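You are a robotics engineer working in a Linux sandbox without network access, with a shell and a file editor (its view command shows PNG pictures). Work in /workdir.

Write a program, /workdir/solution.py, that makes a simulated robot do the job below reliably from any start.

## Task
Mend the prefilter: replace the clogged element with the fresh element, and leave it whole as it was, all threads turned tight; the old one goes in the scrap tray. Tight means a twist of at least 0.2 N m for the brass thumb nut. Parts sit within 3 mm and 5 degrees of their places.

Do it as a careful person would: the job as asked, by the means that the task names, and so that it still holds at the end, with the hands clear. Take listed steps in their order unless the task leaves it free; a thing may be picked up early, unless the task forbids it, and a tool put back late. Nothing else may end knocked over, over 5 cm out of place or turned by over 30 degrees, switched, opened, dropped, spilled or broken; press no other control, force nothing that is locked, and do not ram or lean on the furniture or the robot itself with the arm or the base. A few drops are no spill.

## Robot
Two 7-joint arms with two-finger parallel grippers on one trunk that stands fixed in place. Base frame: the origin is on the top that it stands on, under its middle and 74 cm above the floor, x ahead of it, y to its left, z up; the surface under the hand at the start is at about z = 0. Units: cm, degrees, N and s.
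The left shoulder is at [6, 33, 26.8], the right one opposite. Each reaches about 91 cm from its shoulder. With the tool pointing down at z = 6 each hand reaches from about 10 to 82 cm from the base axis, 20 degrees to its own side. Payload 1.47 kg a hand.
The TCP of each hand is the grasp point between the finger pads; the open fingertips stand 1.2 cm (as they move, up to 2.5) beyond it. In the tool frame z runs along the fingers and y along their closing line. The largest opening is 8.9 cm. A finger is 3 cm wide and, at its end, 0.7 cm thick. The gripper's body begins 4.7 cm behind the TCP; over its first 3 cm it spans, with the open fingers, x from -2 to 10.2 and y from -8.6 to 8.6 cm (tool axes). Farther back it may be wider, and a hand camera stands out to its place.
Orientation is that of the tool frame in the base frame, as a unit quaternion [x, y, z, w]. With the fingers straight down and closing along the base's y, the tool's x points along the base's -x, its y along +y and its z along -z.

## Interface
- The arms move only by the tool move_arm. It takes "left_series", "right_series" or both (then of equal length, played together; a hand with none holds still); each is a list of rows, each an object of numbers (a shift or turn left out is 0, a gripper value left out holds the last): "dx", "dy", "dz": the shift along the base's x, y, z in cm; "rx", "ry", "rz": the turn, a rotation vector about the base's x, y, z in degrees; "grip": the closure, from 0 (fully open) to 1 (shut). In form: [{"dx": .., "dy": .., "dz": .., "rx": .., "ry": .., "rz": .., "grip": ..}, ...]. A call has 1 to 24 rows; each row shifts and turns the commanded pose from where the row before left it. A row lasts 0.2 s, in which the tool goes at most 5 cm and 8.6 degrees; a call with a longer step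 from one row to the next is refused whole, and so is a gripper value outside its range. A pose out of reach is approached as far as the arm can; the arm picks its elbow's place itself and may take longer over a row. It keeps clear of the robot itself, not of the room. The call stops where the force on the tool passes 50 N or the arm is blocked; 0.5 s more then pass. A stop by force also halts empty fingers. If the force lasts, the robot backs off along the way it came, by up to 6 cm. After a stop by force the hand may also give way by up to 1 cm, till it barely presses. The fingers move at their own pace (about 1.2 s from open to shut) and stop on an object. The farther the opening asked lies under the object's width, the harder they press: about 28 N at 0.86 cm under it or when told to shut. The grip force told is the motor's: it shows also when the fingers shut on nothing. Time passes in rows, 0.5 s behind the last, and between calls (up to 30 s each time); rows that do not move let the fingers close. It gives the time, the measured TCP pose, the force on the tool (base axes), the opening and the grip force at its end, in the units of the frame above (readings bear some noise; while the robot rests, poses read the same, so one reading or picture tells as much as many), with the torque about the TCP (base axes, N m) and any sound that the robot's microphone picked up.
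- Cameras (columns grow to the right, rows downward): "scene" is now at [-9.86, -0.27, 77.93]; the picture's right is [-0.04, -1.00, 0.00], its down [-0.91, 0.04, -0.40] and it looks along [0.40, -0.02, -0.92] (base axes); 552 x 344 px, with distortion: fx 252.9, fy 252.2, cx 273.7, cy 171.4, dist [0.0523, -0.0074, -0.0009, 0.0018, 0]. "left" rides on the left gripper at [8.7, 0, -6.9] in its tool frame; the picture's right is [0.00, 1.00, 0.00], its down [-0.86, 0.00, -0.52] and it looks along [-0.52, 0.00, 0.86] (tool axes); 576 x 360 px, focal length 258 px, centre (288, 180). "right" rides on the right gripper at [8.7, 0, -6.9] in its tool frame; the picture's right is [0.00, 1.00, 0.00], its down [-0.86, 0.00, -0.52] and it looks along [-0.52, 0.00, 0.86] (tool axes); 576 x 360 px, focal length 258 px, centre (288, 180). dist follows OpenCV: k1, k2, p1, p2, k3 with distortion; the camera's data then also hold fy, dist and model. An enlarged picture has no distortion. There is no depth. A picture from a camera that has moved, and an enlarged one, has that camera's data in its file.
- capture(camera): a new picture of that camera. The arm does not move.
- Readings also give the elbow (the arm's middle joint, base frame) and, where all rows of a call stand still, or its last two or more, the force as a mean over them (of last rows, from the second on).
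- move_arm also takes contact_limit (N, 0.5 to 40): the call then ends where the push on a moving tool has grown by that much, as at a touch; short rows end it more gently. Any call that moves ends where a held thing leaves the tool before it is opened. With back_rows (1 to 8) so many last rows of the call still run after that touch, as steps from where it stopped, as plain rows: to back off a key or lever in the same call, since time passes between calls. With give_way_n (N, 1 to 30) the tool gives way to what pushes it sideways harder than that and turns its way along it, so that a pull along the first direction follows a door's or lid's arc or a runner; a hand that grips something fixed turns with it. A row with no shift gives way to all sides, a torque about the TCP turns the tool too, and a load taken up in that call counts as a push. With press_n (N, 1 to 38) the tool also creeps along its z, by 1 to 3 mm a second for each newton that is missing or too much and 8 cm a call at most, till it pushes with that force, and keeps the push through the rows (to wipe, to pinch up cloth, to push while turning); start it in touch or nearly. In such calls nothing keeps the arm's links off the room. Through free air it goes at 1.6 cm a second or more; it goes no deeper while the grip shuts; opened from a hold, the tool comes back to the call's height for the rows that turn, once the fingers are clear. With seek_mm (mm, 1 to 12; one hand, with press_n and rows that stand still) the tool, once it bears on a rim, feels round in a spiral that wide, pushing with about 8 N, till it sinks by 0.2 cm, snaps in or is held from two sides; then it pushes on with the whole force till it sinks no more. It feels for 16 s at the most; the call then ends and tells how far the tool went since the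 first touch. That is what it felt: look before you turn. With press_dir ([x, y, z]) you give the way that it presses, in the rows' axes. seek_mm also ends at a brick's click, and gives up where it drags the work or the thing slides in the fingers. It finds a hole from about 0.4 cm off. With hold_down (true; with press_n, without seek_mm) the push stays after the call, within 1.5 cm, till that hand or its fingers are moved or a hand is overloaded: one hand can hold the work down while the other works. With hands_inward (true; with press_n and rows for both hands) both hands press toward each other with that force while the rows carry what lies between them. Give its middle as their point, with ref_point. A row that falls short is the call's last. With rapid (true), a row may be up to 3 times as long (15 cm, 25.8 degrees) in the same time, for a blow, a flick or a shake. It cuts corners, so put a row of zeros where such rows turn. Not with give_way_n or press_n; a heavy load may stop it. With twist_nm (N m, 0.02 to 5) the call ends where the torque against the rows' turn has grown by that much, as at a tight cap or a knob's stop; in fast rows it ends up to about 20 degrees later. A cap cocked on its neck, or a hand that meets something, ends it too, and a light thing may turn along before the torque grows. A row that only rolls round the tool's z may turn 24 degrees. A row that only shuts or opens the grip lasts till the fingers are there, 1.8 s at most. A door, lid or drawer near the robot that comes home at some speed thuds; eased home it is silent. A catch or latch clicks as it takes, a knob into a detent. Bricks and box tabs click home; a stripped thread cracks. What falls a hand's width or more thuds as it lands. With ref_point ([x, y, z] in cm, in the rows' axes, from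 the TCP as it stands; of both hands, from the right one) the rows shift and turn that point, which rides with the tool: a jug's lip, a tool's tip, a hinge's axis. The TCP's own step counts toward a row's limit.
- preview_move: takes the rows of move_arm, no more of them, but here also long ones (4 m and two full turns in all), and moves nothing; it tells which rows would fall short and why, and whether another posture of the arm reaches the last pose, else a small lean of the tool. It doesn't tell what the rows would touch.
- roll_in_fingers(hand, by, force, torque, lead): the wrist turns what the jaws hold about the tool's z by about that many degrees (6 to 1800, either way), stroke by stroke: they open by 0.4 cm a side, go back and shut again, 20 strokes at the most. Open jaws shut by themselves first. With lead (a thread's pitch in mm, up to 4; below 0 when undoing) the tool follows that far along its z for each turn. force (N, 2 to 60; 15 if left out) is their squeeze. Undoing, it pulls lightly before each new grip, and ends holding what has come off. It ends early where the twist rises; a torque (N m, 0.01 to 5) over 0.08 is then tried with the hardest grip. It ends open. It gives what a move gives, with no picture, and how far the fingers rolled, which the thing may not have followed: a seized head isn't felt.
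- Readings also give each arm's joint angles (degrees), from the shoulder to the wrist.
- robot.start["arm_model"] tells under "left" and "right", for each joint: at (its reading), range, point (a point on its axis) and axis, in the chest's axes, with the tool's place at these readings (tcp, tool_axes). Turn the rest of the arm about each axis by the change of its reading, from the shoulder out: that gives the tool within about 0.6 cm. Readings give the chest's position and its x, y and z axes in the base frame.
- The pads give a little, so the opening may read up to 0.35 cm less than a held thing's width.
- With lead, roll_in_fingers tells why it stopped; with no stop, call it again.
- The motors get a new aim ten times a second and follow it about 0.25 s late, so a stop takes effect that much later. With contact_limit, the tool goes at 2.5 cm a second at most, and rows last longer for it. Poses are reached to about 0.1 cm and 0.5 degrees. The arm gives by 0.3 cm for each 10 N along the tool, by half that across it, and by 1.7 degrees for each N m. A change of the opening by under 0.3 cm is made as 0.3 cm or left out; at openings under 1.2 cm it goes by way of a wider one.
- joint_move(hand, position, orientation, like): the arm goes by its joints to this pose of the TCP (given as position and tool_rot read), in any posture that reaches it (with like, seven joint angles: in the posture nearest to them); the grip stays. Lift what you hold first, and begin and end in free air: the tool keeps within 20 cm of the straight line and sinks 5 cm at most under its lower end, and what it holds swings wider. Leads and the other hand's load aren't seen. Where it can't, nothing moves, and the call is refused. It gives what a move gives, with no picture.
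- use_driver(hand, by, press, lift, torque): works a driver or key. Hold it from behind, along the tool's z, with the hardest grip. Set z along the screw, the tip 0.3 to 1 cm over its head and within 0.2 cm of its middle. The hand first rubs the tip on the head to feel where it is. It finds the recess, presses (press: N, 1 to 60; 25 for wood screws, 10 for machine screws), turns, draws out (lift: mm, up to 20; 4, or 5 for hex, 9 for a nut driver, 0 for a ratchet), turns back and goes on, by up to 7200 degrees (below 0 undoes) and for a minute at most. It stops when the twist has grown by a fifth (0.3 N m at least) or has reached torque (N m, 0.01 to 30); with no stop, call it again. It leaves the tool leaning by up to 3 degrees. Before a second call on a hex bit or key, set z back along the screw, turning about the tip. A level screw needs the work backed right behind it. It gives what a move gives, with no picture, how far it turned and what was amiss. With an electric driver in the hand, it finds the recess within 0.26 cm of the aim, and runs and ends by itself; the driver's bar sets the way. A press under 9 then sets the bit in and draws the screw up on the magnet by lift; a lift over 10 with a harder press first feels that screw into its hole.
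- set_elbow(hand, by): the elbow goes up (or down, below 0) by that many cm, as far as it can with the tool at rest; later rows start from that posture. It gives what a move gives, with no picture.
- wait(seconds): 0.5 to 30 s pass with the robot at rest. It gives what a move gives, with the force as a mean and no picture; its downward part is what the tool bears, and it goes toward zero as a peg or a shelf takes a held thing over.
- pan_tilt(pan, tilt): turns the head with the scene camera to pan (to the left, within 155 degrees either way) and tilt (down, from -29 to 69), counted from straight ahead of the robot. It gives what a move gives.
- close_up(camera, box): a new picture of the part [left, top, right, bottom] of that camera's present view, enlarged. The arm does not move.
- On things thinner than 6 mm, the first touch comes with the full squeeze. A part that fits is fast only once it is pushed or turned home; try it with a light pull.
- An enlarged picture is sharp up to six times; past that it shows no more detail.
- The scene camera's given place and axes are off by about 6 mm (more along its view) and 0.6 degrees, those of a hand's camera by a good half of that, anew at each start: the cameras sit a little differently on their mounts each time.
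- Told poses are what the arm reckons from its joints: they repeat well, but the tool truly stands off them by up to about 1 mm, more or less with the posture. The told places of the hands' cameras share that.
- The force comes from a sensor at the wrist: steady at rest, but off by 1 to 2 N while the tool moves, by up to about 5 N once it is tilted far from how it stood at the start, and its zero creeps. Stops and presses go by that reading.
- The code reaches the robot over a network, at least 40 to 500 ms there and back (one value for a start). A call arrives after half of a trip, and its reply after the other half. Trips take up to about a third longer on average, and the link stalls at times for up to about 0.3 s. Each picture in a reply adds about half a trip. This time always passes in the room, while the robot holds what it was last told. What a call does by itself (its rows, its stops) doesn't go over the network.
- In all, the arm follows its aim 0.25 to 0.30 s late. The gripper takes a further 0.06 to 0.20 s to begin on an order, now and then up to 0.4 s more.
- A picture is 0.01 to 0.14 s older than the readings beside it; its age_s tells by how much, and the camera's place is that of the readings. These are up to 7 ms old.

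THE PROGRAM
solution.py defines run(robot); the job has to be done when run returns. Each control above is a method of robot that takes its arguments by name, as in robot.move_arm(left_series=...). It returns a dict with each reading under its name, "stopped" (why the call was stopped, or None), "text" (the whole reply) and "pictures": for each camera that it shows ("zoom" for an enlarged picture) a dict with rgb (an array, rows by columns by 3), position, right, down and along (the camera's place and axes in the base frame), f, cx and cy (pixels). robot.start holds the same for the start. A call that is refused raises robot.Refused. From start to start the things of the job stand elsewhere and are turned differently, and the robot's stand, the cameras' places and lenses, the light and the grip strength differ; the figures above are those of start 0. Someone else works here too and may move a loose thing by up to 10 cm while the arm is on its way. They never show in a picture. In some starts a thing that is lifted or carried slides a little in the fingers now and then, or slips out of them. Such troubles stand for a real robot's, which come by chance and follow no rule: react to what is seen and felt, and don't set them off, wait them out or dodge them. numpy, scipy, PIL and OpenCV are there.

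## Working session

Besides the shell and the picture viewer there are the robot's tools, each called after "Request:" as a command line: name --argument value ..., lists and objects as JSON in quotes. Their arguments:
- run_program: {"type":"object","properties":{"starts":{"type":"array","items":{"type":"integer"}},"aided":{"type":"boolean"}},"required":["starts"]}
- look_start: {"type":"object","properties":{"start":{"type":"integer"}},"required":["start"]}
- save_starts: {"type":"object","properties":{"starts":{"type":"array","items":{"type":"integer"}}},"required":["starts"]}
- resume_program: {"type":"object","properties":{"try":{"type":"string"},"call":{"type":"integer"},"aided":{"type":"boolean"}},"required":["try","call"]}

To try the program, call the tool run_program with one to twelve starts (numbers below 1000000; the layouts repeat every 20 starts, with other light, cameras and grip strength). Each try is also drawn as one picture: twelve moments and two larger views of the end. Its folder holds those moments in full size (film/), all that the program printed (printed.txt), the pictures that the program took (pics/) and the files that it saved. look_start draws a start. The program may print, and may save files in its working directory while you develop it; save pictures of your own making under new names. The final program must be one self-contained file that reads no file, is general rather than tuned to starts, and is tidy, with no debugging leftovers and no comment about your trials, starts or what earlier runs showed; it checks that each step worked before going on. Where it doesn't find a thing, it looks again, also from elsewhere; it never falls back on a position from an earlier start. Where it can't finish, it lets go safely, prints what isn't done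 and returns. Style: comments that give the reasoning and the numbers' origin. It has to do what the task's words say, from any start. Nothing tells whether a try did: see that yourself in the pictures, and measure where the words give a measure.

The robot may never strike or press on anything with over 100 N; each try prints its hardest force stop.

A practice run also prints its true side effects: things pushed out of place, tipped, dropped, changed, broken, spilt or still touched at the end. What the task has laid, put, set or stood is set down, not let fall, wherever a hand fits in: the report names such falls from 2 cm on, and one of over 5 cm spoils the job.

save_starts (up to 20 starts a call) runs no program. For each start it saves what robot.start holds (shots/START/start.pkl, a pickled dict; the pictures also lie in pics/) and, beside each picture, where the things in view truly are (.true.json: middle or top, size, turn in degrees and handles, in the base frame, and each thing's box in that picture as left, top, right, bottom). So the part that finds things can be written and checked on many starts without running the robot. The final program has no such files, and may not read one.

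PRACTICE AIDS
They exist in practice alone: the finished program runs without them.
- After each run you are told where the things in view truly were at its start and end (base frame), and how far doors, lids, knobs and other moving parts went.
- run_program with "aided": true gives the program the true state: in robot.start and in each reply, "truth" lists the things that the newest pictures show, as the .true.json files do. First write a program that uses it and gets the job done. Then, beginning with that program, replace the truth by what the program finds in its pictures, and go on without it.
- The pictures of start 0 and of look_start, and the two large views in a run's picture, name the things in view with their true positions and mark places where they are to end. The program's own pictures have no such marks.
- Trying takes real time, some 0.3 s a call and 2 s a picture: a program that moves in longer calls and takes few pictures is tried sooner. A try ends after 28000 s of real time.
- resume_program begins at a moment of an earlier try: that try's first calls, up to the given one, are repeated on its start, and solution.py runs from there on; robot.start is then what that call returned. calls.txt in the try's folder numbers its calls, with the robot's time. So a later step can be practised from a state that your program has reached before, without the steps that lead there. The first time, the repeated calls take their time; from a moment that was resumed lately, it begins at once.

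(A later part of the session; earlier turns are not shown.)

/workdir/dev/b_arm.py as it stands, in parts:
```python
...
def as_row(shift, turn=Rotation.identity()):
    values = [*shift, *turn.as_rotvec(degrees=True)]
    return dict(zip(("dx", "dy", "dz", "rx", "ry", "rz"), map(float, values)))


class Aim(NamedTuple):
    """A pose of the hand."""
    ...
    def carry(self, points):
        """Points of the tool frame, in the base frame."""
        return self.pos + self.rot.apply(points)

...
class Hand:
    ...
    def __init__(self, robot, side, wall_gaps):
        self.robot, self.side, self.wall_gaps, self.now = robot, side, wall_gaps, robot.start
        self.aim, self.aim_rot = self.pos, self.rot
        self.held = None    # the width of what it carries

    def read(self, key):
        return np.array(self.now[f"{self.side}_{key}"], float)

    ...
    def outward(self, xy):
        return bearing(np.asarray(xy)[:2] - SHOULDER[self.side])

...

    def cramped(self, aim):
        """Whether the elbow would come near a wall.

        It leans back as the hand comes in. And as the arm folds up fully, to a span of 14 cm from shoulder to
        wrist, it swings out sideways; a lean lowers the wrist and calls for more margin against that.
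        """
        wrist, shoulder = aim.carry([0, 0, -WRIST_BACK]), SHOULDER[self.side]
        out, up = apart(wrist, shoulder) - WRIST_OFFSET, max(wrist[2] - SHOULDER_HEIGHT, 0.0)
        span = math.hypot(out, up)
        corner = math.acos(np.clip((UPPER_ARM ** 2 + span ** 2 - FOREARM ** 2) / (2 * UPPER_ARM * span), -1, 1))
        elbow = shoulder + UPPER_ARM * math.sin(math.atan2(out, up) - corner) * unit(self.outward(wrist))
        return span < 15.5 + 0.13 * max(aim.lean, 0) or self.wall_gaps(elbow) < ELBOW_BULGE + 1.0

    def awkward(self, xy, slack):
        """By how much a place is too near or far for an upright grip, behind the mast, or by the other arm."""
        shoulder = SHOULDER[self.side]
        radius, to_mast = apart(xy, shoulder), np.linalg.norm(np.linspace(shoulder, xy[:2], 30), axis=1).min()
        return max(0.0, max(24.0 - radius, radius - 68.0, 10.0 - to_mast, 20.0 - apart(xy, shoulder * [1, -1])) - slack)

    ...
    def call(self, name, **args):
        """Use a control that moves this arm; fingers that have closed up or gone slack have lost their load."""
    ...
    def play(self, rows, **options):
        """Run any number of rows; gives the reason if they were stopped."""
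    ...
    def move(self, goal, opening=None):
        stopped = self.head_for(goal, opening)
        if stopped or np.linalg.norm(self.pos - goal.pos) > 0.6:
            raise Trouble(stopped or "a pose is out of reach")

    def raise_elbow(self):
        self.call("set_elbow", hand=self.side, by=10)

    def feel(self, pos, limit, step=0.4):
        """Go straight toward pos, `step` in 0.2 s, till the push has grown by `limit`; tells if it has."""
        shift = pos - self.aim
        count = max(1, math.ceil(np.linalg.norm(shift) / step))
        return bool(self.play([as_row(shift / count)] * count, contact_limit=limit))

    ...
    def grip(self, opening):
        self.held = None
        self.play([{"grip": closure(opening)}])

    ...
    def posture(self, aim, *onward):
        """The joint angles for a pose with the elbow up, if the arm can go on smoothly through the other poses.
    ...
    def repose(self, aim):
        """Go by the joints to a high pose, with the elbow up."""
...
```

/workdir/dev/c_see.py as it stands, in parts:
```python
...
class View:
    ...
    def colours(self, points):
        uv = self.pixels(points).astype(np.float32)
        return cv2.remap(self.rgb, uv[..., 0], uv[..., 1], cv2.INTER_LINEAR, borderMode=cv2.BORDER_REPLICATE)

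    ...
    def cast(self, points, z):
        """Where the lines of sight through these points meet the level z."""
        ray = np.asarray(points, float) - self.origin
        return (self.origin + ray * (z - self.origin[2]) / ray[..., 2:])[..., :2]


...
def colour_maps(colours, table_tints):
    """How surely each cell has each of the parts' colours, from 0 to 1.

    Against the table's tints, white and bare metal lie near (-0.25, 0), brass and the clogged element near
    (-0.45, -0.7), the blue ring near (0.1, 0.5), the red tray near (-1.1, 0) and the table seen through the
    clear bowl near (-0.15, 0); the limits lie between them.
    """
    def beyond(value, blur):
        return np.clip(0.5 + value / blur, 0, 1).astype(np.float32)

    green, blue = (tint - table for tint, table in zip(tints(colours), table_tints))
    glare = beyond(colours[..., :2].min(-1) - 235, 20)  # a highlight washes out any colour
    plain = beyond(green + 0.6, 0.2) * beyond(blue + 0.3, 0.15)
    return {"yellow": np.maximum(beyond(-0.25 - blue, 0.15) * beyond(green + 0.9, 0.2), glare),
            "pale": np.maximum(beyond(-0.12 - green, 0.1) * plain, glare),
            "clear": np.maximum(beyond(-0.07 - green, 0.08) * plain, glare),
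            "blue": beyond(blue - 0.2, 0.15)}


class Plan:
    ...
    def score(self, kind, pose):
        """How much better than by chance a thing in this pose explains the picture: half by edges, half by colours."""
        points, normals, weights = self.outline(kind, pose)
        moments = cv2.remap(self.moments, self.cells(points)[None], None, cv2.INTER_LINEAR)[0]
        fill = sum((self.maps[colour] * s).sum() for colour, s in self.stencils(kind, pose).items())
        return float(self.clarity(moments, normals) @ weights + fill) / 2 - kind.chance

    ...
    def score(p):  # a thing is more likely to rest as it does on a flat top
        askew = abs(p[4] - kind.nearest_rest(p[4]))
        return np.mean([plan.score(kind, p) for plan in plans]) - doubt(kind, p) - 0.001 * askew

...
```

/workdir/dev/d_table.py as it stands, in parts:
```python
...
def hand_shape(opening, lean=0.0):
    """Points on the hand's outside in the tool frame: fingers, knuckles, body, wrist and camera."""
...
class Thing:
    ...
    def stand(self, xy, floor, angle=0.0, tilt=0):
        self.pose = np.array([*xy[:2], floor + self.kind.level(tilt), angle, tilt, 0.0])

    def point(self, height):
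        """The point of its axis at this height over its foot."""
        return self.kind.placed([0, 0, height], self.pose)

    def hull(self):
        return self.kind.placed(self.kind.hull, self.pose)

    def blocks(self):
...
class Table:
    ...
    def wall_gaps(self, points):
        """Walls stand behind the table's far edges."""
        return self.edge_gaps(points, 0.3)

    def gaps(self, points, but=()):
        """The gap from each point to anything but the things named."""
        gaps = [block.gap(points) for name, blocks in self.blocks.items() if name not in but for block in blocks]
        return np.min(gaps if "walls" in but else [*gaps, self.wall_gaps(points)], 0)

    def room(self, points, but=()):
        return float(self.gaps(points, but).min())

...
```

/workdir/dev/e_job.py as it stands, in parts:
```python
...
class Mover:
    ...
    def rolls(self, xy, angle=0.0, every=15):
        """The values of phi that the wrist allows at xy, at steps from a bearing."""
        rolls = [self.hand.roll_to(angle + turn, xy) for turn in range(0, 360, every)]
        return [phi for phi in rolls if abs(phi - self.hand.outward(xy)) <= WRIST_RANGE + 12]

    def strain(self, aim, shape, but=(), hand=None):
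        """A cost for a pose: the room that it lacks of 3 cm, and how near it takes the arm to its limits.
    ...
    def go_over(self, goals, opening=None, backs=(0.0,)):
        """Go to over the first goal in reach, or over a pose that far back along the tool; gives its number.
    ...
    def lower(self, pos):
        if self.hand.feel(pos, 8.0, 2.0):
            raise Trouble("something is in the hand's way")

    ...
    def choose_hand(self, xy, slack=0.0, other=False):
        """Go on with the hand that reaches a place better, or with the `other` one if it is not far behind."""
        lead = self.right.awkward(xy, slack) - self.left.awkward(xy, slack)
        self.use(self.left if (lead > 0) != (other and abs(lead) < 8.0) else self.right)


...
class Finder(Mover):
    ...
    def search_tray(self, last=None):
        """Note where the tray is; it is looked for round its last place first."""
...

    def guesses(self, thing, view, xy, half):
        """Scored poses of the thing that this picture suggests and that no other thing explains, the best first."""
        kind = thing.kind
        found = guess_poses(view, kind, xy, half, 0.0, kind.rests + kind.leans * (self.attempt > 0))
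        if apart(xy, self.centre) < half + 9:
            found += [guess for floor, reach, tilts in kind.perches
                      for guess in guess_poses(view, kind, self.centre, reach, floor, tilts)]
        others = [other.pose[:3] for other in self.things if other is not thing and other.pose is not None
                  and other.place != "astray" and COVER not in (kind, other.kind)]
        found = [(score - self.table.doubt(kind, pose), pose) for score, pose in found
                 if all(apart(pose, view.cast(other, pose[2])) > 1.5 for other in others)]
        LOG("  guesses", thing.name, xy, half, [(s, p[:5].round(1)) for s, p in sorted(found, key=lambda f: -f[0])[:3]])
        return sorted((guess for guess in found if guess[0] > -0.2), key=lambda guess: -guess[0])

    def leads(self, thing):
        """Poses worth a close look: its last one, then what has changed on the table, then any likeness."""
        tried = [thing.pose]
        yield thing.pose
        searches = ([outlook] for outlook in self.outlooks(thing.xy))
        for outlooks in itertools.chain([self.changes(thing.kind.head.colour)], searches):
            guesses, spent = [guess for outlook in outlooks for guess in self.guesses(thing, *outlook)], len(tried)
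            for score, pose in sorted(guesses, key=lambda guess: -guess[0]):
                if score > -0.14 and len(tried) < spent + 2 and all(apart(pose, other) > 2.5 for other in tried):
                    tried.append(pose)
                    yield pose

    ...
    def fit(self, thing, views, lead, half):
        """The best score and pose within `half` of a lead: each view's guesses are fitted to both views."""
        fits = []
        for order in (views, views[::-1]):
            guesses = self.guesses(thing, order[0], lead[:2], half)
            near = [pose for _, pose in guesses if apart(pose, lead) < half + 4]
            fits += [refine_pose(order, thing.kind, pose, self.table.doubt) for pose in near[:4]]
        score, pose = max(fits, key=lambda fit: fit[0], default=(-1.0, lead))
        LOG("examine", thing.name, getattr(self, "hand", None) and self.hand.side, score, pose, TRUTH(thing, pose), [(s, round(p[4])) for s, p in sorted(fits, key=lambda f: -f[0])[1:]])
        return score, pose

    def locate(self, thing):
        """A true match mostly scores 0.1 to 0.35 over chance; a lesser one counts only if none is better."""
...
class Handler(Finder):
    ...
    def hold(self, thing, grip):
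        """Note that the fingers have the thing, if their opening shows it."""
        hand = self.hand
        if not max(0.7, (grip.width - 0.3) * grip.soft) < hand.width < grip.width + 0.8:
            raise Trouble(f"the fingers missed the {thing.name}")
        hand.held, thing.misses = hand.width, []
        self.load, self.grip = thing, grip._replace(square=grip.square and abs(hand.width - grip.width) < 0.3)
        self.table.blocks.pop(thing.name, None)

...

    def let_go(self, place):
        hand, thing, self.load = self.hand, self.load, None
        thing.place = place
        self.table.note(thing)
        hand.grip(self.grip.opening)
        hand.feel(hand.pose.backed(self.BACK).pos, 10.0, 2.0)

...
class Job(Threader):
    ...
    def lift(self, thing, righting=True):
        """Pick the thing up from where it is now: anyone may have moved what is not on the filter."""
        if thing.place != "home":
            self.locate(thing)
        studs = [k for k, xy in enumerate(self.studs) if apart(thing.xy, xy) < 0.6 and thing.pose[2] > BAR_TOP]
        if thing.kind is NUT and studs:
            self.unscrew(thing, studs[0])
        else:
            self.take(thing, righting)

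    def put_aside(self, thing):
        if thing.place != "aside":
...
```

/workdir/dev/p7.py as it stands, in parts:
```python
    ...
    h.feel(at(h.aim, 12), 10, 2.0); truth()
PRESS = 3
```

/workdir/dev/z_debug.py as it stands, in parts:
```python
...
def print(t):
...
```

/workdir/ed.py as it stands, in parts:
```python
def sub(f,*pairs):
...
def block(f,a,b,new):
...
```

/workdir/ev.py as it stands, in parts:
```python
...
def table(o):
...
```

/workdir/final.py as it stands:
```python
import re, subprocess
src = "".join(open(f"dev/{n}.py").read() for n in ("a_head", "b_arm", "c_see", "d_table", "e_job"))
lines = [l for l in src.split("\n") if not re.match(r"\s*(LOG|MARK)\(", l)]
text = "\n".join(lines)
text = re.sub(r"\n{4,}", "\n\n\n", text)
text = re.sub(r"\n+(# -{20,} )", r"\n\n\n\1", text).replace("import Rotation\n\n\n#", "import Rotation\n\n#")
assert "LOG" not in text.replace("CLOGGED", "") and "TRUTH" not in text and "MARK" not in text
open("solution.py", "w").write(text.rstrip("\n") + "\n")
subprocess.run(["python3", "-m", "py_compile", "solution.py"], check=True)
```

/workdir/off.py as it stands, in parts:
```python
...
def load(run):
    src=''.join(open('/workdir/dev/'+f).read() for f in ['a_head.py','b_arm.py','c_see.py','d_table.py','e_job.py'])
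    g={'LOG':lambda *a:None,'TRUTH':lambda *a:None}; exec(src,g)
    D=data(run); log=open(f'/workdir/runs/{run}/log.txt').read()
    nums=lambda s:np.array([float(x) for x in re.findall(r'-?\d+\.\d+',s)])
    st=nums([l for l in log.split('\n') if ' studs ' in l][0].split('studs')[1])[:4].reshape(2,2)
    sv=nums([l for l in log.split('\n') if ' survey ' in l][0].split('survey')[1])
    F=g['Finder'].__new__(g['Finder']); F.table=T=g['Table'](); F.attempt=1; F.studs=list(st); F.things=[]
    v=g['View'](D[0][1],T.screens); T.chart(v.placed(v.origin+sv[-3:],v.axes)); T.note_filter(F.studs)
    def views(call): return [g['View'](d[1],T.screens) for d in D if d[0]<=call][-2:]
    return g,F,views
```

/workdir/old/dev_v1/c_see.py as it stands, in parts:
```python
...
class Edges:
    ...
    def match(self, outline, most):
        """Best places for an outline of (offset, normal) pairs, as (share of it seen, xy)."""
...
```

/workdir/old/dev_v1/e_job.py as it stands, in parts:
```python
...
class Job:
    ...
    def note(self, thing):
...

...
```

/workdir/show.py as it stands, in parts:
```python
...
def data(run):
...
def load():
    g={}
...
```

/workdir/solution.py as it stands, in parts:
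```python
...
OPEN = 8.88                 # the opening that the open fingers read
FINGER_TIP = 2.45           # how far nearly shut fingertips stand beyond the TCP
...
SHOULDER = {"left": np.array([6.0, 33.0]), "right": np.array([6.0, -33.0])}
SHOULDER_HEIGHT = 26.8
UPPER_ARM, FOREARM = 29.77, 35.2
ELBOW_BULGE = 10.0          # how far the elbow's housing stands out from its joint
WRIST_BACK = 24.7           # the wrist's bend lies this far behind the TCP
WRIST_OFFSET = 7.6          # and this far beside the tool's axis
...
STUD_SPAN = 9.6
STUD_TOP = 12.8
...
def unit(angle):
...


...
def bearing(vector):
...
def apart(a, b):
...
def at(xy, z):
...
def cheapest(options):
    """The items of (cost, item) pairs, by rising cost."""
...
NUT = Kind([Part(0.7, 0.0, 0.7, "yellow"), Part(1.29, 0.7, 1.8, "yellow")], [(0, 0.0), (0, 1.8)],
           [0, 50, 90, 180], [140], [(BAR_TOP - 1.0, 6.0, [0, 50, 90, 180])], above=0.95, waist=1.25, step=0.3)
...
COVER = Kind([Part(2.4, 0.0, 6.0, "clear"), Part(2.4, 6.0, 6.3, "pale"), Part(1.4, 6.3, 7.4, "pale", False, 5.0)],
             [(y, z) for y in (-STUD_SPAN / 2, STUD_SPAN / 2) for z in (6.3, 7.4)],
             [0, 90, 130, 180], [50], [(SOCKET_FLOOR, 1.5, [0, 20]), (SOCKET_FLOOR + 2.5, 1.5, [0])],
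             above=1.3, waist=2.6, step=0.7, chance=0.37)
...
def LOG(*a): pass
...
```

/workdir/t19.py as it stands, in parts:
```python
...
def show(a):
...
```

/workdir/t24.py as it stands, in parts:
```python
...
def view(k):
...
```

Request:
resume_program --try "043_start216" --call 148 --aided true

```text
start 216: the program ran to its end; ended at 266 s after 8 calls; force stops 0; side effects: none; picture: runs/045_start216/film.png
truly, at the start (base frame, cm): fresh element middle [32.7, 2.3, 2.5], turned -5.0 degrees; filter cover middle [23.0, 6.7, 7.7], turned -135.0 degrees; brass thumb nut middle [26.4, 10.1, 12.3], turned -135.0 degrees; brass thumb nut middle [19.6, 3.3, 12.3], turned -135.0 degrees; clogged element middle [23.0, 6.7, 6.5], turned -135.0 degrees; scrap top [12.7, -6.8, 0.4], turned -43.0 degrees; leaflet middle [57.1, 4.5, 13.3], turned -139.0 degrees; scrap tray middle [12.7, -6.8, 1.1], turned -43.0 degrees
truly, at the end (base frame, cm): fresh element middle [32.7, 2.3, 2.5], turned -5.0 degrees; filter cover middle [23.0, 6.7, 7.7], turned -135.0 degrees; brass thumb nut middle [26.4, 10.1, 12.3], turned -135.0 degrees; brass thumb nut middle [14.0, -10.8, 1.5], turned -103.0 degrees; clogged element middle [23.0, 6.7, 6.5], turned -135.0 degrees; scrap top [12.5, -7.3, 0.4], turned -45.0 degrees; scrap tray middle [12.5, -7.3, 1.1], turned -45.0 degrees
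[('brass thu', [14.2, -12.0, 1.3], -95.0, 0), ('scrap tra', [12.6, -7.5, 1.1], -45.0, 0)]
low [ 13.99 -11.14   5.65] [ 0.  -0.2 -0.2] None []
touch [ 14.01 -11.15   4.62] [-0.2 -0.4  0.1] stopped in row 8 (left hand): the force on the tool changed by as much as was asked; the commanded pose now lies on the row's line, as far along as the tool got ["stopped in row 8 (left hand): the force on the tool changed by as much as was asked; the commanded pose now lies on the row's line, as far along as the tool got"]
dragged [13.2  -8.19  4.42] [-0.1  0.  -0.2] None []
[('brass thu', [14.0, -10.8, 1.5], -103.0, 53), ('scrap tra', [12.5, -7.3, 1.1], -45.0, 0)]
```

```bash
cd /workdir && sed -i 's/0.8 \* d/0.3 * d/g; s/PRESS = 3/PRESS = 6/' dev/p7.py && cat dev/a_head.py dev/b_arm.py dev/p7.py > solution.py; grep -vE "guesses|elbow low|repose" runs/043_start214/log.txt | awk '($1>=276 && $1<=330) || ($1>=405 && $1<=456) || ($1>=560 && $1<=600)' | cut -c1-220
```

```text
 277  595.8 examine cover right 0.30 [38.48 6.03 3.70 140.25 0.08 0.00] (TRUE (38.50 6.00 3.70) -130.00 0) ((0.30 2) (-0.03 127) (-0.06 97) (-0.06 130) (-0.09 90) (-0.09 92) (-0.14 90))
 277  595.8   grips ((0.00 0 0.00 0.00))
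 278  595.8 go_over 0 ([38.48 6.03 8.70] 50.25 0.00) z 17.30 2
 282  604.9 centred cover [38.48 6.03 7.40] ()
 282  604.9 TROUBLE the cover is no longer where it was seen
 285  610.3 go_over 0 ([30.53 10.74 18.14] 7.00 0.00) z 18.14 2
 288  612.9 go_over 0 ([24.15 13.45 18.14] 127.00 0.00) z 18.14 2
 291  618.8 examine fresh element right 0.12 [26.46 10.23 6.60 0.00 0.00 0.00] (TRUE (26.50 10.30 6.50) 51.00 0) ((0.11 0) (-0.12 73) (-0.15 83) (-0.16 89) (-0.22 84) (-0.22 34) (-0.27 84))
 292  618.8 go_over 0 ([37.31 9.86 20.79] 107.00 0.00) z 20.79 2
 295  623.9 go_over 0 ([42.38 5.13 20.79] -13.00 0.00) z 20.79 2
 298  629.7 examine cover right -0.23 [33.58 10.18 5.05 54.40 54.65 -4.65] (TRUE (28.40 0.90 2.40) -81.00 90) ((-0.30 51))
 308  640.2 go_over 0 ([32.64 1.26 20.79] 7.00 0.00) z 20.79 2
 311  649.4 go_over 0 ([26.26 3.97 20.79] 127.00 0.00) z 20.79 2
 314  655.2 examine cover right 0.14 [28.30 1.06 2.27 191.87 90.00 -9.30] (TRUE (28.40 0.90 2.40) -81.00 90) ((0.14 90) (0.01 128) (-0.04 66) (-0.08 55) (-0.10 180) (-0.11 89) (-0.14 47))
 314  655.2   grips ((5.11 45 0 0.00) (5.83 -45 0 0) (7.83 -45 25 0) (9.01 -45 -25 0))
 315  655.2 go_over 0 ([26.10 -3.80 3.20] 101.87 0) z 17.30 2
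 319  672.6 TROUBLE something is in the fingers' way
 326  684.1 go_over 0 ([30.34 11.20 18.14] 14.00 0.00) z 18.14 2
 330  689.7 go_over 0 ([23.68 13.11 18.14] 134.00 0.00) z 18.14 2
 411  868.2 grip cover 2.81 [-0.40 0.00 1.30] True 0.00 [36.00 -13.00 -6.00 157.00 -2.00 36.00 -10.00]
 413  870.8 go_over 0 ([26.49 10.25 12.70] 45.10 0.00) z 23.56 2
 414  872.7    ! move_arm stopped in row 4 (right hand): the held thing left the tool; the commanded pose is now the measured one
 414  872.7 TROUBLE it slipped out of the fingers
 420  879.5 go_over 0 ([37.68 -15.10 20.79] 21.00 0.00) z 20.79 2
 423  882.6 go_over 0 ([31.89 -13.10 20.79] 121.00 0.00) z 20.79 2
 426  887.9 examine cover right -0.19 [38.21 -22.09 3.63 43.15 184.65 0.00] (TRUE (40.30 -24.40 2.40) 51.00 90) ((-0.21 123) (-0.26 181) (-0.28 0))
 436  899.1 go_over 0 ([41.75 -15.39 20.79] 21.00 0.00) z 20.79 2
 439  907.7 go_over 0 ([34.70 -14.00 20.79] 121.00 0.00) z 20.79 2
 442  913.2 examine cover right 0.13 [40.43 -24.38 2.22 320.61 90.54 10.46] (TRUE (40.30 -24.40 2.40) 51.00 90) ((0.13 90) (-0.05 70) (-0.06 128) (-0.11 70) (-0.14 127) (-0.16 179) (-0.19 -1))
 442  913.2   grips ((13.02 -53 45 0) (13.62 -53 25 0) (31.36 37 0 0.00) (33.69 -53 0 0))
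 442  913.2 TROUBLE the place is out of reach
 449  928.9 go_over 0 ([40.20 -15.44 20.79] 28.00 0.00) z 20.79 2
 452  932.0 go_over 0 ([33.04 -14.93 20.79] 128.00 0.00) z 20.79 2
 455  937.2 examine cover right 0.16 [40.35 -24.25 2.25 319.99 90.00 11.01] (TRUE (40.30 -24.40 2.40) 51.00 90) ((0.13 90) (-0.03 130) (-0.06 128) (-0.09 66) (-0.11 52) (-0.12 55) (-0.17 -2))
 455  937.2   grips ((13.74 -54 25 0) (13.85 -54 45 0) (30.76 36 0 0.00) (32.84 -54 0 0))
 455  937.2 TROUBLE the place is out of reach
 560 1135.2    ? preview left hand would fall short: row 7, 8, 9, 10, 11, 12, 13 (row 7: the arm would meet the other arm; short by 3.5 cm and 0.0 degrees; no clear posture reaches the last pose from here; it does with t
 561 1135.2    ? preview left hand would fall short: row 8, 9, 10, 11 (row 8: the arm would meet the other arm; short by 5.8 cm and 2.0 degrees; no clear posture reaches the last pose from here; it does with the tool tur
 561 1135.2 TROUBLE the place is out of reach
 566 1144.4 go_over 0 ([38.81 -15.46 20.79] 36.00 0.00) z 20.79 2
 569 1147.5 go_over 0 ([31.33 -24.19 20.79] 116.00 0.00) z 20.79 2
 572 1152.6 examine cover right 0.10 [40.41 -24.14 2.33 318.84 87.67 6.98] (TRUE (40.30 -24.40 2.40) 51.00 90) ((0.08 90) (-0.00 64) (-0.03 118) (-0.06 55) (-0.07 129) (-0.10 91) (-0.14 182))
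 572 1152.6   grips ((7.77 -56 45 0) (17.36 -56 25 0) (30.88 34 0 0.00) (33.23 34 0 0.00))
 573 1152.6 go_over 0 ([39.13 -23.02 2.99] -41.16 45) z 30.00 2
 580 1183.4 grip cover 4.73 [0.20 -0.70 -0.20] False 0 [45.00 6.00 -8.00 155.00 -83.00 43.00 154.00]
 584 1194.9    ! joint_move stopped (right hand): the force on the tool passed its limit at 54 N (the readings are from after the stop); the commanded pose is
 585 1194.9 go_over 0 ([38.59 1.31 2.99] 92.92 45) z 30.00 2
 591 1219.2 put_down cover right [38.50 3.00 2.40] 0.05 46.45 45 [35.00 19.00 2.00 136.00 96.00 36.00 -145.00] 7.59
 597 1230.7 go_over 0 ([24.69 13.89 18.14] 116.00 0.00) z 18.14 2
 600 1234.0 go_over 0 ([30.43 10.02 18.14] -4.00 0.00) z 18.14 2
```

Request:
resume_program --try "043_start216" --call 148 --aided true

```text
start 216: the program ran to its end; ended at 265 s after 8 calls; force stops 0; side effects: none; picture: runs/046_start216/film.png
truly, at the start (base frame, cm): fresh element middle [32.7, 2.3, 2.5], turned -5.0 degrees; filter cover middle [23.0, 6.7, 7.7], turned -135.0 degrees; brass thumb nut middle [26.4, 10.1, 12.3], turned -135.0 degrees; brass thumb nut middle [19.6, 3.3, 12.3], turned -135.0 degrees; clogged element middle [23.0, 6.7, 6.5], turned -135.0 degrees; scrap top [12.7, -6.8, 0.4], turned -43.0 degrees; leaflet middle [57.1, 4.5, 13.3], turned -139.0 degrees; scrap tray middle [12.7, -6.8, 1.1], turned -43.0 degrees
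truly, at the end (base frame, cm): fresh element middle [32.7, 2.3, 2.5], turned -5.0 degrees; filter cover middle [23.0, 6.7, 7.7], turned -135.0 degrees; brass thumb nut middle [26.4, 10.1, 12.3], turned -135.0 degrees; brass thumb nut middle [13.9, -10.8, 1.3], turned -95.0 degrees; clogged element middle [23.0, 6.7, 6.5], turned -135.0 degrees; scrap top [12.3, -6.4, 0.4], turned -45.0 degrees; scrap tray middle [12.3, -6.4, 1.1], turned -45.0 degrees
[('brass thu', [14.2, -12.0, 1.3], -95.0, 0), ('scrap tra', [12.6, -7.5, 1.1], -45.0, 0)]
low [ 14.05 -11.79   5.63] [-0.2  0.2 -0.4] None []
touch [ 14.04 -11.82   4.62] [-0.2 -0.1  0.4] stopped in row 8 (left hand): the force on the tool changed by as much as was asked; the commanded pose now lies on the row's line, as far along as the tool got ["stopped in row 8 (left hand): the force on the tool changed by as much as was asked; the commanded pose now lies on the row's line, as far along as the tool got"]
dragged [13.19 -8.99  4.61] [-0.4 -1.6  5.5] None []
[('brass thu', [13.9, -10.8, 1.3], -95.0, 0), ('scrap tra', [12.3, -6.4, 1.1], -45.0, 0)]
```

```bash
cd /workdir && cat > t25.py <<'EOF'
import glob,re,sys,numpy as np,pickle,cv2
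import show
g=show.load()
orig=g['colour_maps']
def variant(w):
    def f(colours,tt):
        m=orig(colours,tt)
        white=np.clip(.5+(colours.min(-1)-235)/20,0,1)
        m['yellow']=np.float32(m['yellow']*(1-w*white)); return m
    return f
G=g['Plan'].__init__.__globals__
rows=[]
for d in sorted(glob.glob('runs/03[0-9]*')+glob.glob('runs/043*')):
    try: log=open(d+'/log.txt').read(); D=pickle.load(open(d+'/data.pkl','rb'))
    except Exception: continue
    for l in log.split('\n'):
        m=re.match(r'\s*(\d+)\s+\S+ examine (first nut|second nut|clogged element) \w+ (-?[\d.]+) \[(.*?)\] (.*)',l)
        if not m or float(m[3])<-.1: continue
        pose=np.array(m[4].split(),float); t=re.search(r'TRUE \((.*?)\)',m[5]); ok=bool(t) and np.linalg.norm(np.array(t[1].split(),float)-pose[:3])<1
        kind=g['NUT'] if 'nut' in m[2] else g['CLOGGED']
        vs=[g['View']({**x[1],'rgb':cv2.imdecode(x[1]['rgb'],1)[...,::-1]},[]) for x in [x for x in D if x[0]<=int(m[1])][-2:]]
        sc=[]
        for w in (0,1):
            G['colour_maps']=variant(w)
            sc.append(np.mean([g['Plan'](v,pose,pose[2],3+1.4*kind.size,kind.step/3).score(kind,pose) for v in vs]))
        rows.append((ok,*sc,d[5:],m[1],m[2]))
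T=[r for r in rows if r[0]]; F=[r for r in rows if not r[0]]
print(len(T),len(F))
for r in sorted(T,key=lambda r:r[2]-r[1])[:8]: print('true',np.round(r[1:3],2),r[3:])
for r in sorted(T,key=lambda r:r[2])[:6]: print('low ',np.round(r[1:3],2),r[3:])
for r in sorted(F,key=lambda r:-r[1])[:10]: print('junk',np.round(r[1:3],2),r[3:])
EOF
python3 t25.py
```

```text
242 53
true [0.3  0.15] ('037_start17', '541', 'first nut')
true [0.3  0.26] ('039_start109', '326', 'first nut')
true [0.29 0.28] ('039_start109', '413', 'second nut')
true [0.17 0.17] ('043_start219', '516', 'first nut')
true [0.3 0.3] ('032_start31', '627', 'first nut')
true [0.01 0.01] ('034_start31', '1405', 'first nut')
true [0.3 0.3] ('037_start16', '671', 'second nut')
true [0.27 0.27] ('030_start10', '153', 'second nut')
low  [-0.05 -0.05] ('032_start27', '348', 'clogged element')
low  [-0.03 -0.03] ('034_start31', '1261', 'first nut')
low  [-0.03 -0.03] ('032_start27', '268', 'clogged element')
low  [0.01 0.01] ('034_start31', '1405', 'first nut')
low  [0.15 0.15] ('030_start15', '202', 'second nut')
low  [0.3  0.15] ('037_start17', '541', 'first nut')
junk [0.31 0.31] ('034_start14', '497', 'first nut')
junk [0.31 0.31] ('034_start13', '750', 'second nut')
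junk [0.29 0.29] ('043_start219', '105', 'first nut')
junk [0.29 0.29] ('034_start27', '191', 'second nut')
junk [0.29 0.22] ('032_start22', '94', 'first nut')
junk [0.29 0.29] ('034_start14', '159', 'second nut')
junk [0.28 0.28] ('034_start14', '565', 'second nut')
junk [0.28 0.28] ('034_start27', '111', 'first nut')
junk [0.24 0.24] ('032_start26', '951', 'second nut')
junk [0.24 0.24] ('032_start26', '892', 'second nut')
```

```bash
cd /workdir && cat runs/03*/log.txt runs/043*/log.txt | grep -E " grip (first|second) nut" | awk '{printf "%.1f\n",$6}' | sort -n | uniq -c | tr '\n' ' '; echo; cat runs/03*/log.txt runs/043*/log.txt | grep -E " grip cover" | awk '{printf "%.1f\n",$5}' | sort -n | uniq -c | tr '\n' ' '; echo;  cat runs/03*/log.txt runs/043*/log.txt | grep -E " grip (fresh|clogged)" | awk '{printf "%.1f\n",$6}' | sort -n | uniq -c | tr '\n' ' '; echo
cat > e2.py <<'EOF'
from ed import *
block('b_arm.py','    def cramped(self, aim):','    def awkward(','''    def fold(self, aim):
        """The span from shoulder to wrist in a pose, and the elbow's gap to the walls: it leans back as they close."""
        wrist, shoulder = aim.carry([0, 0, -WRIST_BACK]), SHOULDER[self.side]
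        out, up = apart(wrist, shoulder) - WRIST_OFFSET, max(wrist[2] - SHOULDER_HEIGHT, 0.0)
        span = math.hypot(out, up)
        corner = math.acos(np.clip((UPPER_ARM ** 2 + span ** 2 - FOREARM ** 2) / (2 * UPPER_ARM * span), -1, 1))
        elbow = shoulder + UPPER_ARM * math.sin(math.atan2(out, up) - corner) * unit(self.outward(wrist))
        return span, self.wall_gaps(elbow)

    def cramped(self, aim):
        """Whether the elbow would come near a wall.

        As the arm folds up fully, to a span of 14 cm, the elbow swings out sideways; a lean lowers the wrist
        and calls for more margin against that.
        """
        span, gap = self.fold(aim)
        return span < 15.5 + 0.13 * max(aim.lean, 0) or gap < ELBOW_BULGE + 1.0

''')
sub('b_arm.py',
 ('''        self.call("set_elbow", hand=self.side, by=10)
''','''        """Undo the elbow's swing. One of a few cm, as from a roll of the wrist, only yields to a joint move."""
        self.call("set_elbow", hand=self.side, by=10)
        if self.elbow_gap < min(ELBOW_BULGE + 5, self.fold(self.pose)[1] - 1.5) and self.aim[2] > 12.0:
            joints = self.posture(self.pose)
            if joints and abs(self.joints - joints).max() < 35:     # so near a posture, the tool stays in place
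                with contextlib.suppress(self.robot.Refused):
                    self.repose(self.pose)
'''))
sub('c_see.py',
 ('''    plain = beyond(''','''    white = beyond(colours.min(-1) - 235, 20)           # but on brass it seldom turns quite white
    plain = beyond('''),
 ('''beyond(green + 0.9, 0.2), glare),''','''beyond(green + 0.9, 0.2), glare - 0.7 * white),'''))
sub('e_job.py',
 ('''        others = [other.pose[:3] for other in self.things if other is not thing and other.pose is not None
                  and other.place != "astray" and COVER not in (kind, other.kind)]
        found = [(score - self.table.doubt(kind, pose), pose) for score, pose in found
                 if all(apart(pose, view.cast(other, pose[2])) > 1.5 for other in others)]
''','''        found = [(score - self.doubt(kind, pose), pose) for score, pose in found if self.unclaimed(thing, view, pose)]
'''),
 ('''    def guesses(self, thing, view, xy, half):
''','''    def unclaimed(self, thing, view, pose):
        """Whether no other part is known to show at this pose; the cover is too unlike the rest to matter."""
        others = [other for other in self.things if other is not thing and other.pose is not None
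                  and other.place != "astray" and COVER not in (thing.kind, other.kind)]
        return all(apart(pose, view.cast(other.point(share * other.kind.height), pose[2])) > 1.5
                   for other in others for share in (0.0, 0.5, 1.0))

    def doubt(self, kind, pose):
        """What a match loses for its place. On the pale filter a pale part stands out less, which is allowed for."""
        return self.table.doubt(kind, pose) - 0.08 * (kind.head.colour == "pale" and apart(pose, self.centre) < 1.5)

    def guesses(self, thing, view, xy, half):
'''),
 ('''pose, self.table.doubt) for pose in near[:4]]
''','''pose, self.doubt) for pose in near[:4]]
        fits = [fit for fit in fits if any(self.unclaimed(thing, view, fit[1]) for view in views)]
'''),
 ('''        yield thing.pose
        searches''','''        yield thing.pose
        if thing.kind is NUT and apart(thing.xy, self.centre) < STUD_SPAN:  # back on its stud, it shows as no change
            stud = min(self.studs, key=lambda xy: apart(xy, thing.xy))
            yield np.r_[stud, STUD_TOP, 0.0, 0.0, 0.0]
        searches'''),
 ('''    def let_go(self, place):
''','''    def drag(self, nut):
        """Draw a nut out of a corner that has no room for the fingers, with their shut tips on its top.

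        They press with just 3 N, since the tray that it may lie in comes along at twice that.
        """
        self.choose_hand(nut.xy)
        hand, but, steps = self.hand, (nut.name, "tray"), np.array([[1.0], [2.0], [3.0]])
        way = max((at(unit(angle), 0) for angle in range(0, 360, 15)),
                  key=lambda way: self.table.gaps(at(nut.xy, 0) + steps * way, but).sum())
        start = at(nut.xy, nut.hull()[:, 2].max() + FINGER_TIP) + 0.8 * way     # the tips keep off a rim beside it
        aims = cheapest((self.strain(Aim(start, phi), hand_shape(0.0), but), Aim(start, phi))
                        for phi in self.rolls(start, bearing(way), 45))
        self.go_over(aims, 0.0)
        self.lower(start + [0, 0, 1.2])
        if hand.feel(start - [0, 0, 0.8], 2.0, 0.2):
            hand.play([as_row(0.3 * way)] * 10, press_n=3)
        LOG("drag", nut.xy, way, hand.pos - start, hand.force)
        hand.feel(hand.aim + [0, 0, self.BACK], 10.0, 2.0)
        hand.grip(OPEN)

    def let_go(self, place):
'''),
 ('''        if thing.place != "home":
            self.locate(thing)
        studs =''','''        if thing.place != "home":
            if thing.misses and self.tray.gap(at(thing.xy, 0)) < 3.0:   # its fall, or a finger, may have moved the tray
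                self.search_tray(self.tray.xy)
            self.locate(thing)
            cornered = thing.pose[2] < 3.0 and self.table.room(thing.hull() * [1, 1, 0], (thing.name, "tray")) < 1.5
            if thing.kind is NUT and cornered and len(thing.misses) > 1:
                self.drag(thing)
                self.locate(thing)
        studs ='''),
 ('''hand.width < grip.width + 0.8:''','''hand.width < grip.width + 0.45:'''))
EOF
python3 e2.py && python3 final.py && awk 'length>120 {print FNR": "length": "$0}' solution.py; python3 unused.py
cat > t26.py <<'EOF'
from off import *
g,F,views=load('043_start212')
T=g['Thing']; nut=T('first nut',g['NUT'],'astray'); fr=T('fresh element',g['FRESH'],'aside'); fr.stand(np.array([12.45,1.7]),0)
F.things=[nut]; print('without exclusion',F.fit(nut,views(97),np.array([11.8,.9,4.3]),2.3))
F.things=[nut,fr]; F.table.note(fr); print('with',F.fit(nut,views(97),np.array([11.8,.9,4.3]),2.3))
F.things=[fr]; F.table.blocks.pop(fr.name); print('empty socket',F.fit(fr,views(264),np.array([26.6,10.2,6.5]),2.6),F.fit(fr,views(314),np.array([26.6,10.2,6.5]),2.6))
cv=T('cover',g['COVER'],'astray'); F.things=[cv]; print('no cover',F.fit(cv,views(473),np.array([26.6,10.2,6.5]),3.5),F.fit(cv,views(264),np.array([26.6,10.2,6.5]),3.5))
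g,F,views=load('043_start210'); fr=g['Thing']('fresh element',g['FRESH'],'home'); F.things=[fr]; print('210',F.fit(fr,views(218),np.array([33.6,17.3,6.5]),2.6))
cv=g['Thing']('cover',g['COVER'],'astray'); F.things=[cv]; print('no cover',F.fit(cv,views(218),np.array([33.6,17.3,7.7]),3.5))
EOF
python3 t26.py
```

```text
      5 1.8      48 2.5      74 2.6       1 2.7       1 2.8       1 3.1       1 3.2 
      7 0.0       1 0.1      18 1.2       1 1.3       1 1.4       1 1.6     107 2.8       2 2.9       1 4.1       6 4.2       2 4.3      27 4.7      56 4.8 
      1 2.6     104 3.1      55 3.2       7 5.0 
never read: ['_', 'run']
no docstring: ['pixels', 'shows', 'blocks', 'fit_element']
without exclusion (-1.0, array([11.8,  0.9,  4.3]))
with (-1.0, array([11.8,  0.9,  4.3]))
empty socket (np.float64(-0.10326786940410658), array([26.8 , 10.71,  6.15, 35.38, 90.  ,  0.  ])) (np.float64(-0.11351149285530486), array([26.58, 11.58,  6.7 ,  2.9 , -5.79,  0.  ]))
no cover (np.float64(-0.07379591863797745), array([ 27.16,   9.32,   9.2 , 126.05,   0.  ,   0.  ])) (np.float64(-0.004595447886151736), array([26.66, 11.23,  4.38, 87.09, 91.78,  1.78]))
210 (np.float64(0.138462048828699), array([33.54, 17.26,  6.65,  5.79,  0.  ,  0.  ]))
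no cover (np.float64(0.008518463315739397), array([34.1 , 18.46,  2.9 , 68.69, 90.  , -4.65]))
```

```bash
cd /workdir && ls && wc -l dev/*.py && grep -n "def doubt" -A32 dev/c_see.py && cat t26.py
```

```text
__pycache__
build.sh
cs.py
dev
ds.pkl
ds.py
e1.py
e2.py
ed.py
ev.pkl
ev.py
ev2.py
final.py
fl.sh
lg.sh
mont.py
off.py
old
ortho.py
pics
runs
shots
show.py
sm.py
solution.py
start0
t1.py
t10.py
t11.py
t12.py
t13.py
t14.py
t15.py
t16.py
t17.py
t18.py
t19.py
t2.py
t20.py
t21.py
t22.py
t23.py
t24.py
t25.py
t26.py
t3.py
t4.py
t5.py
t6.py
t7.py
t8.py
t9.py
tab.py
unused.py
   193 dev/a_head.py
   236 dev/b_arm.py
   370 dev/c_see.py
   147 dev/d_table.py
   854 dev/e_job.py
    24 dev/inj.py
    24 dev/inj2.py
    38 dev/inj3.py
    16 dev/p1.py
    64 dev/p2.py
    21 dev/p3.py
    18 dev/p4.py
    14 dev/p5.py
    13 dev/p6.py
    17 dev/p7.py
    63 dev/z_debug.py
  2112 total
```

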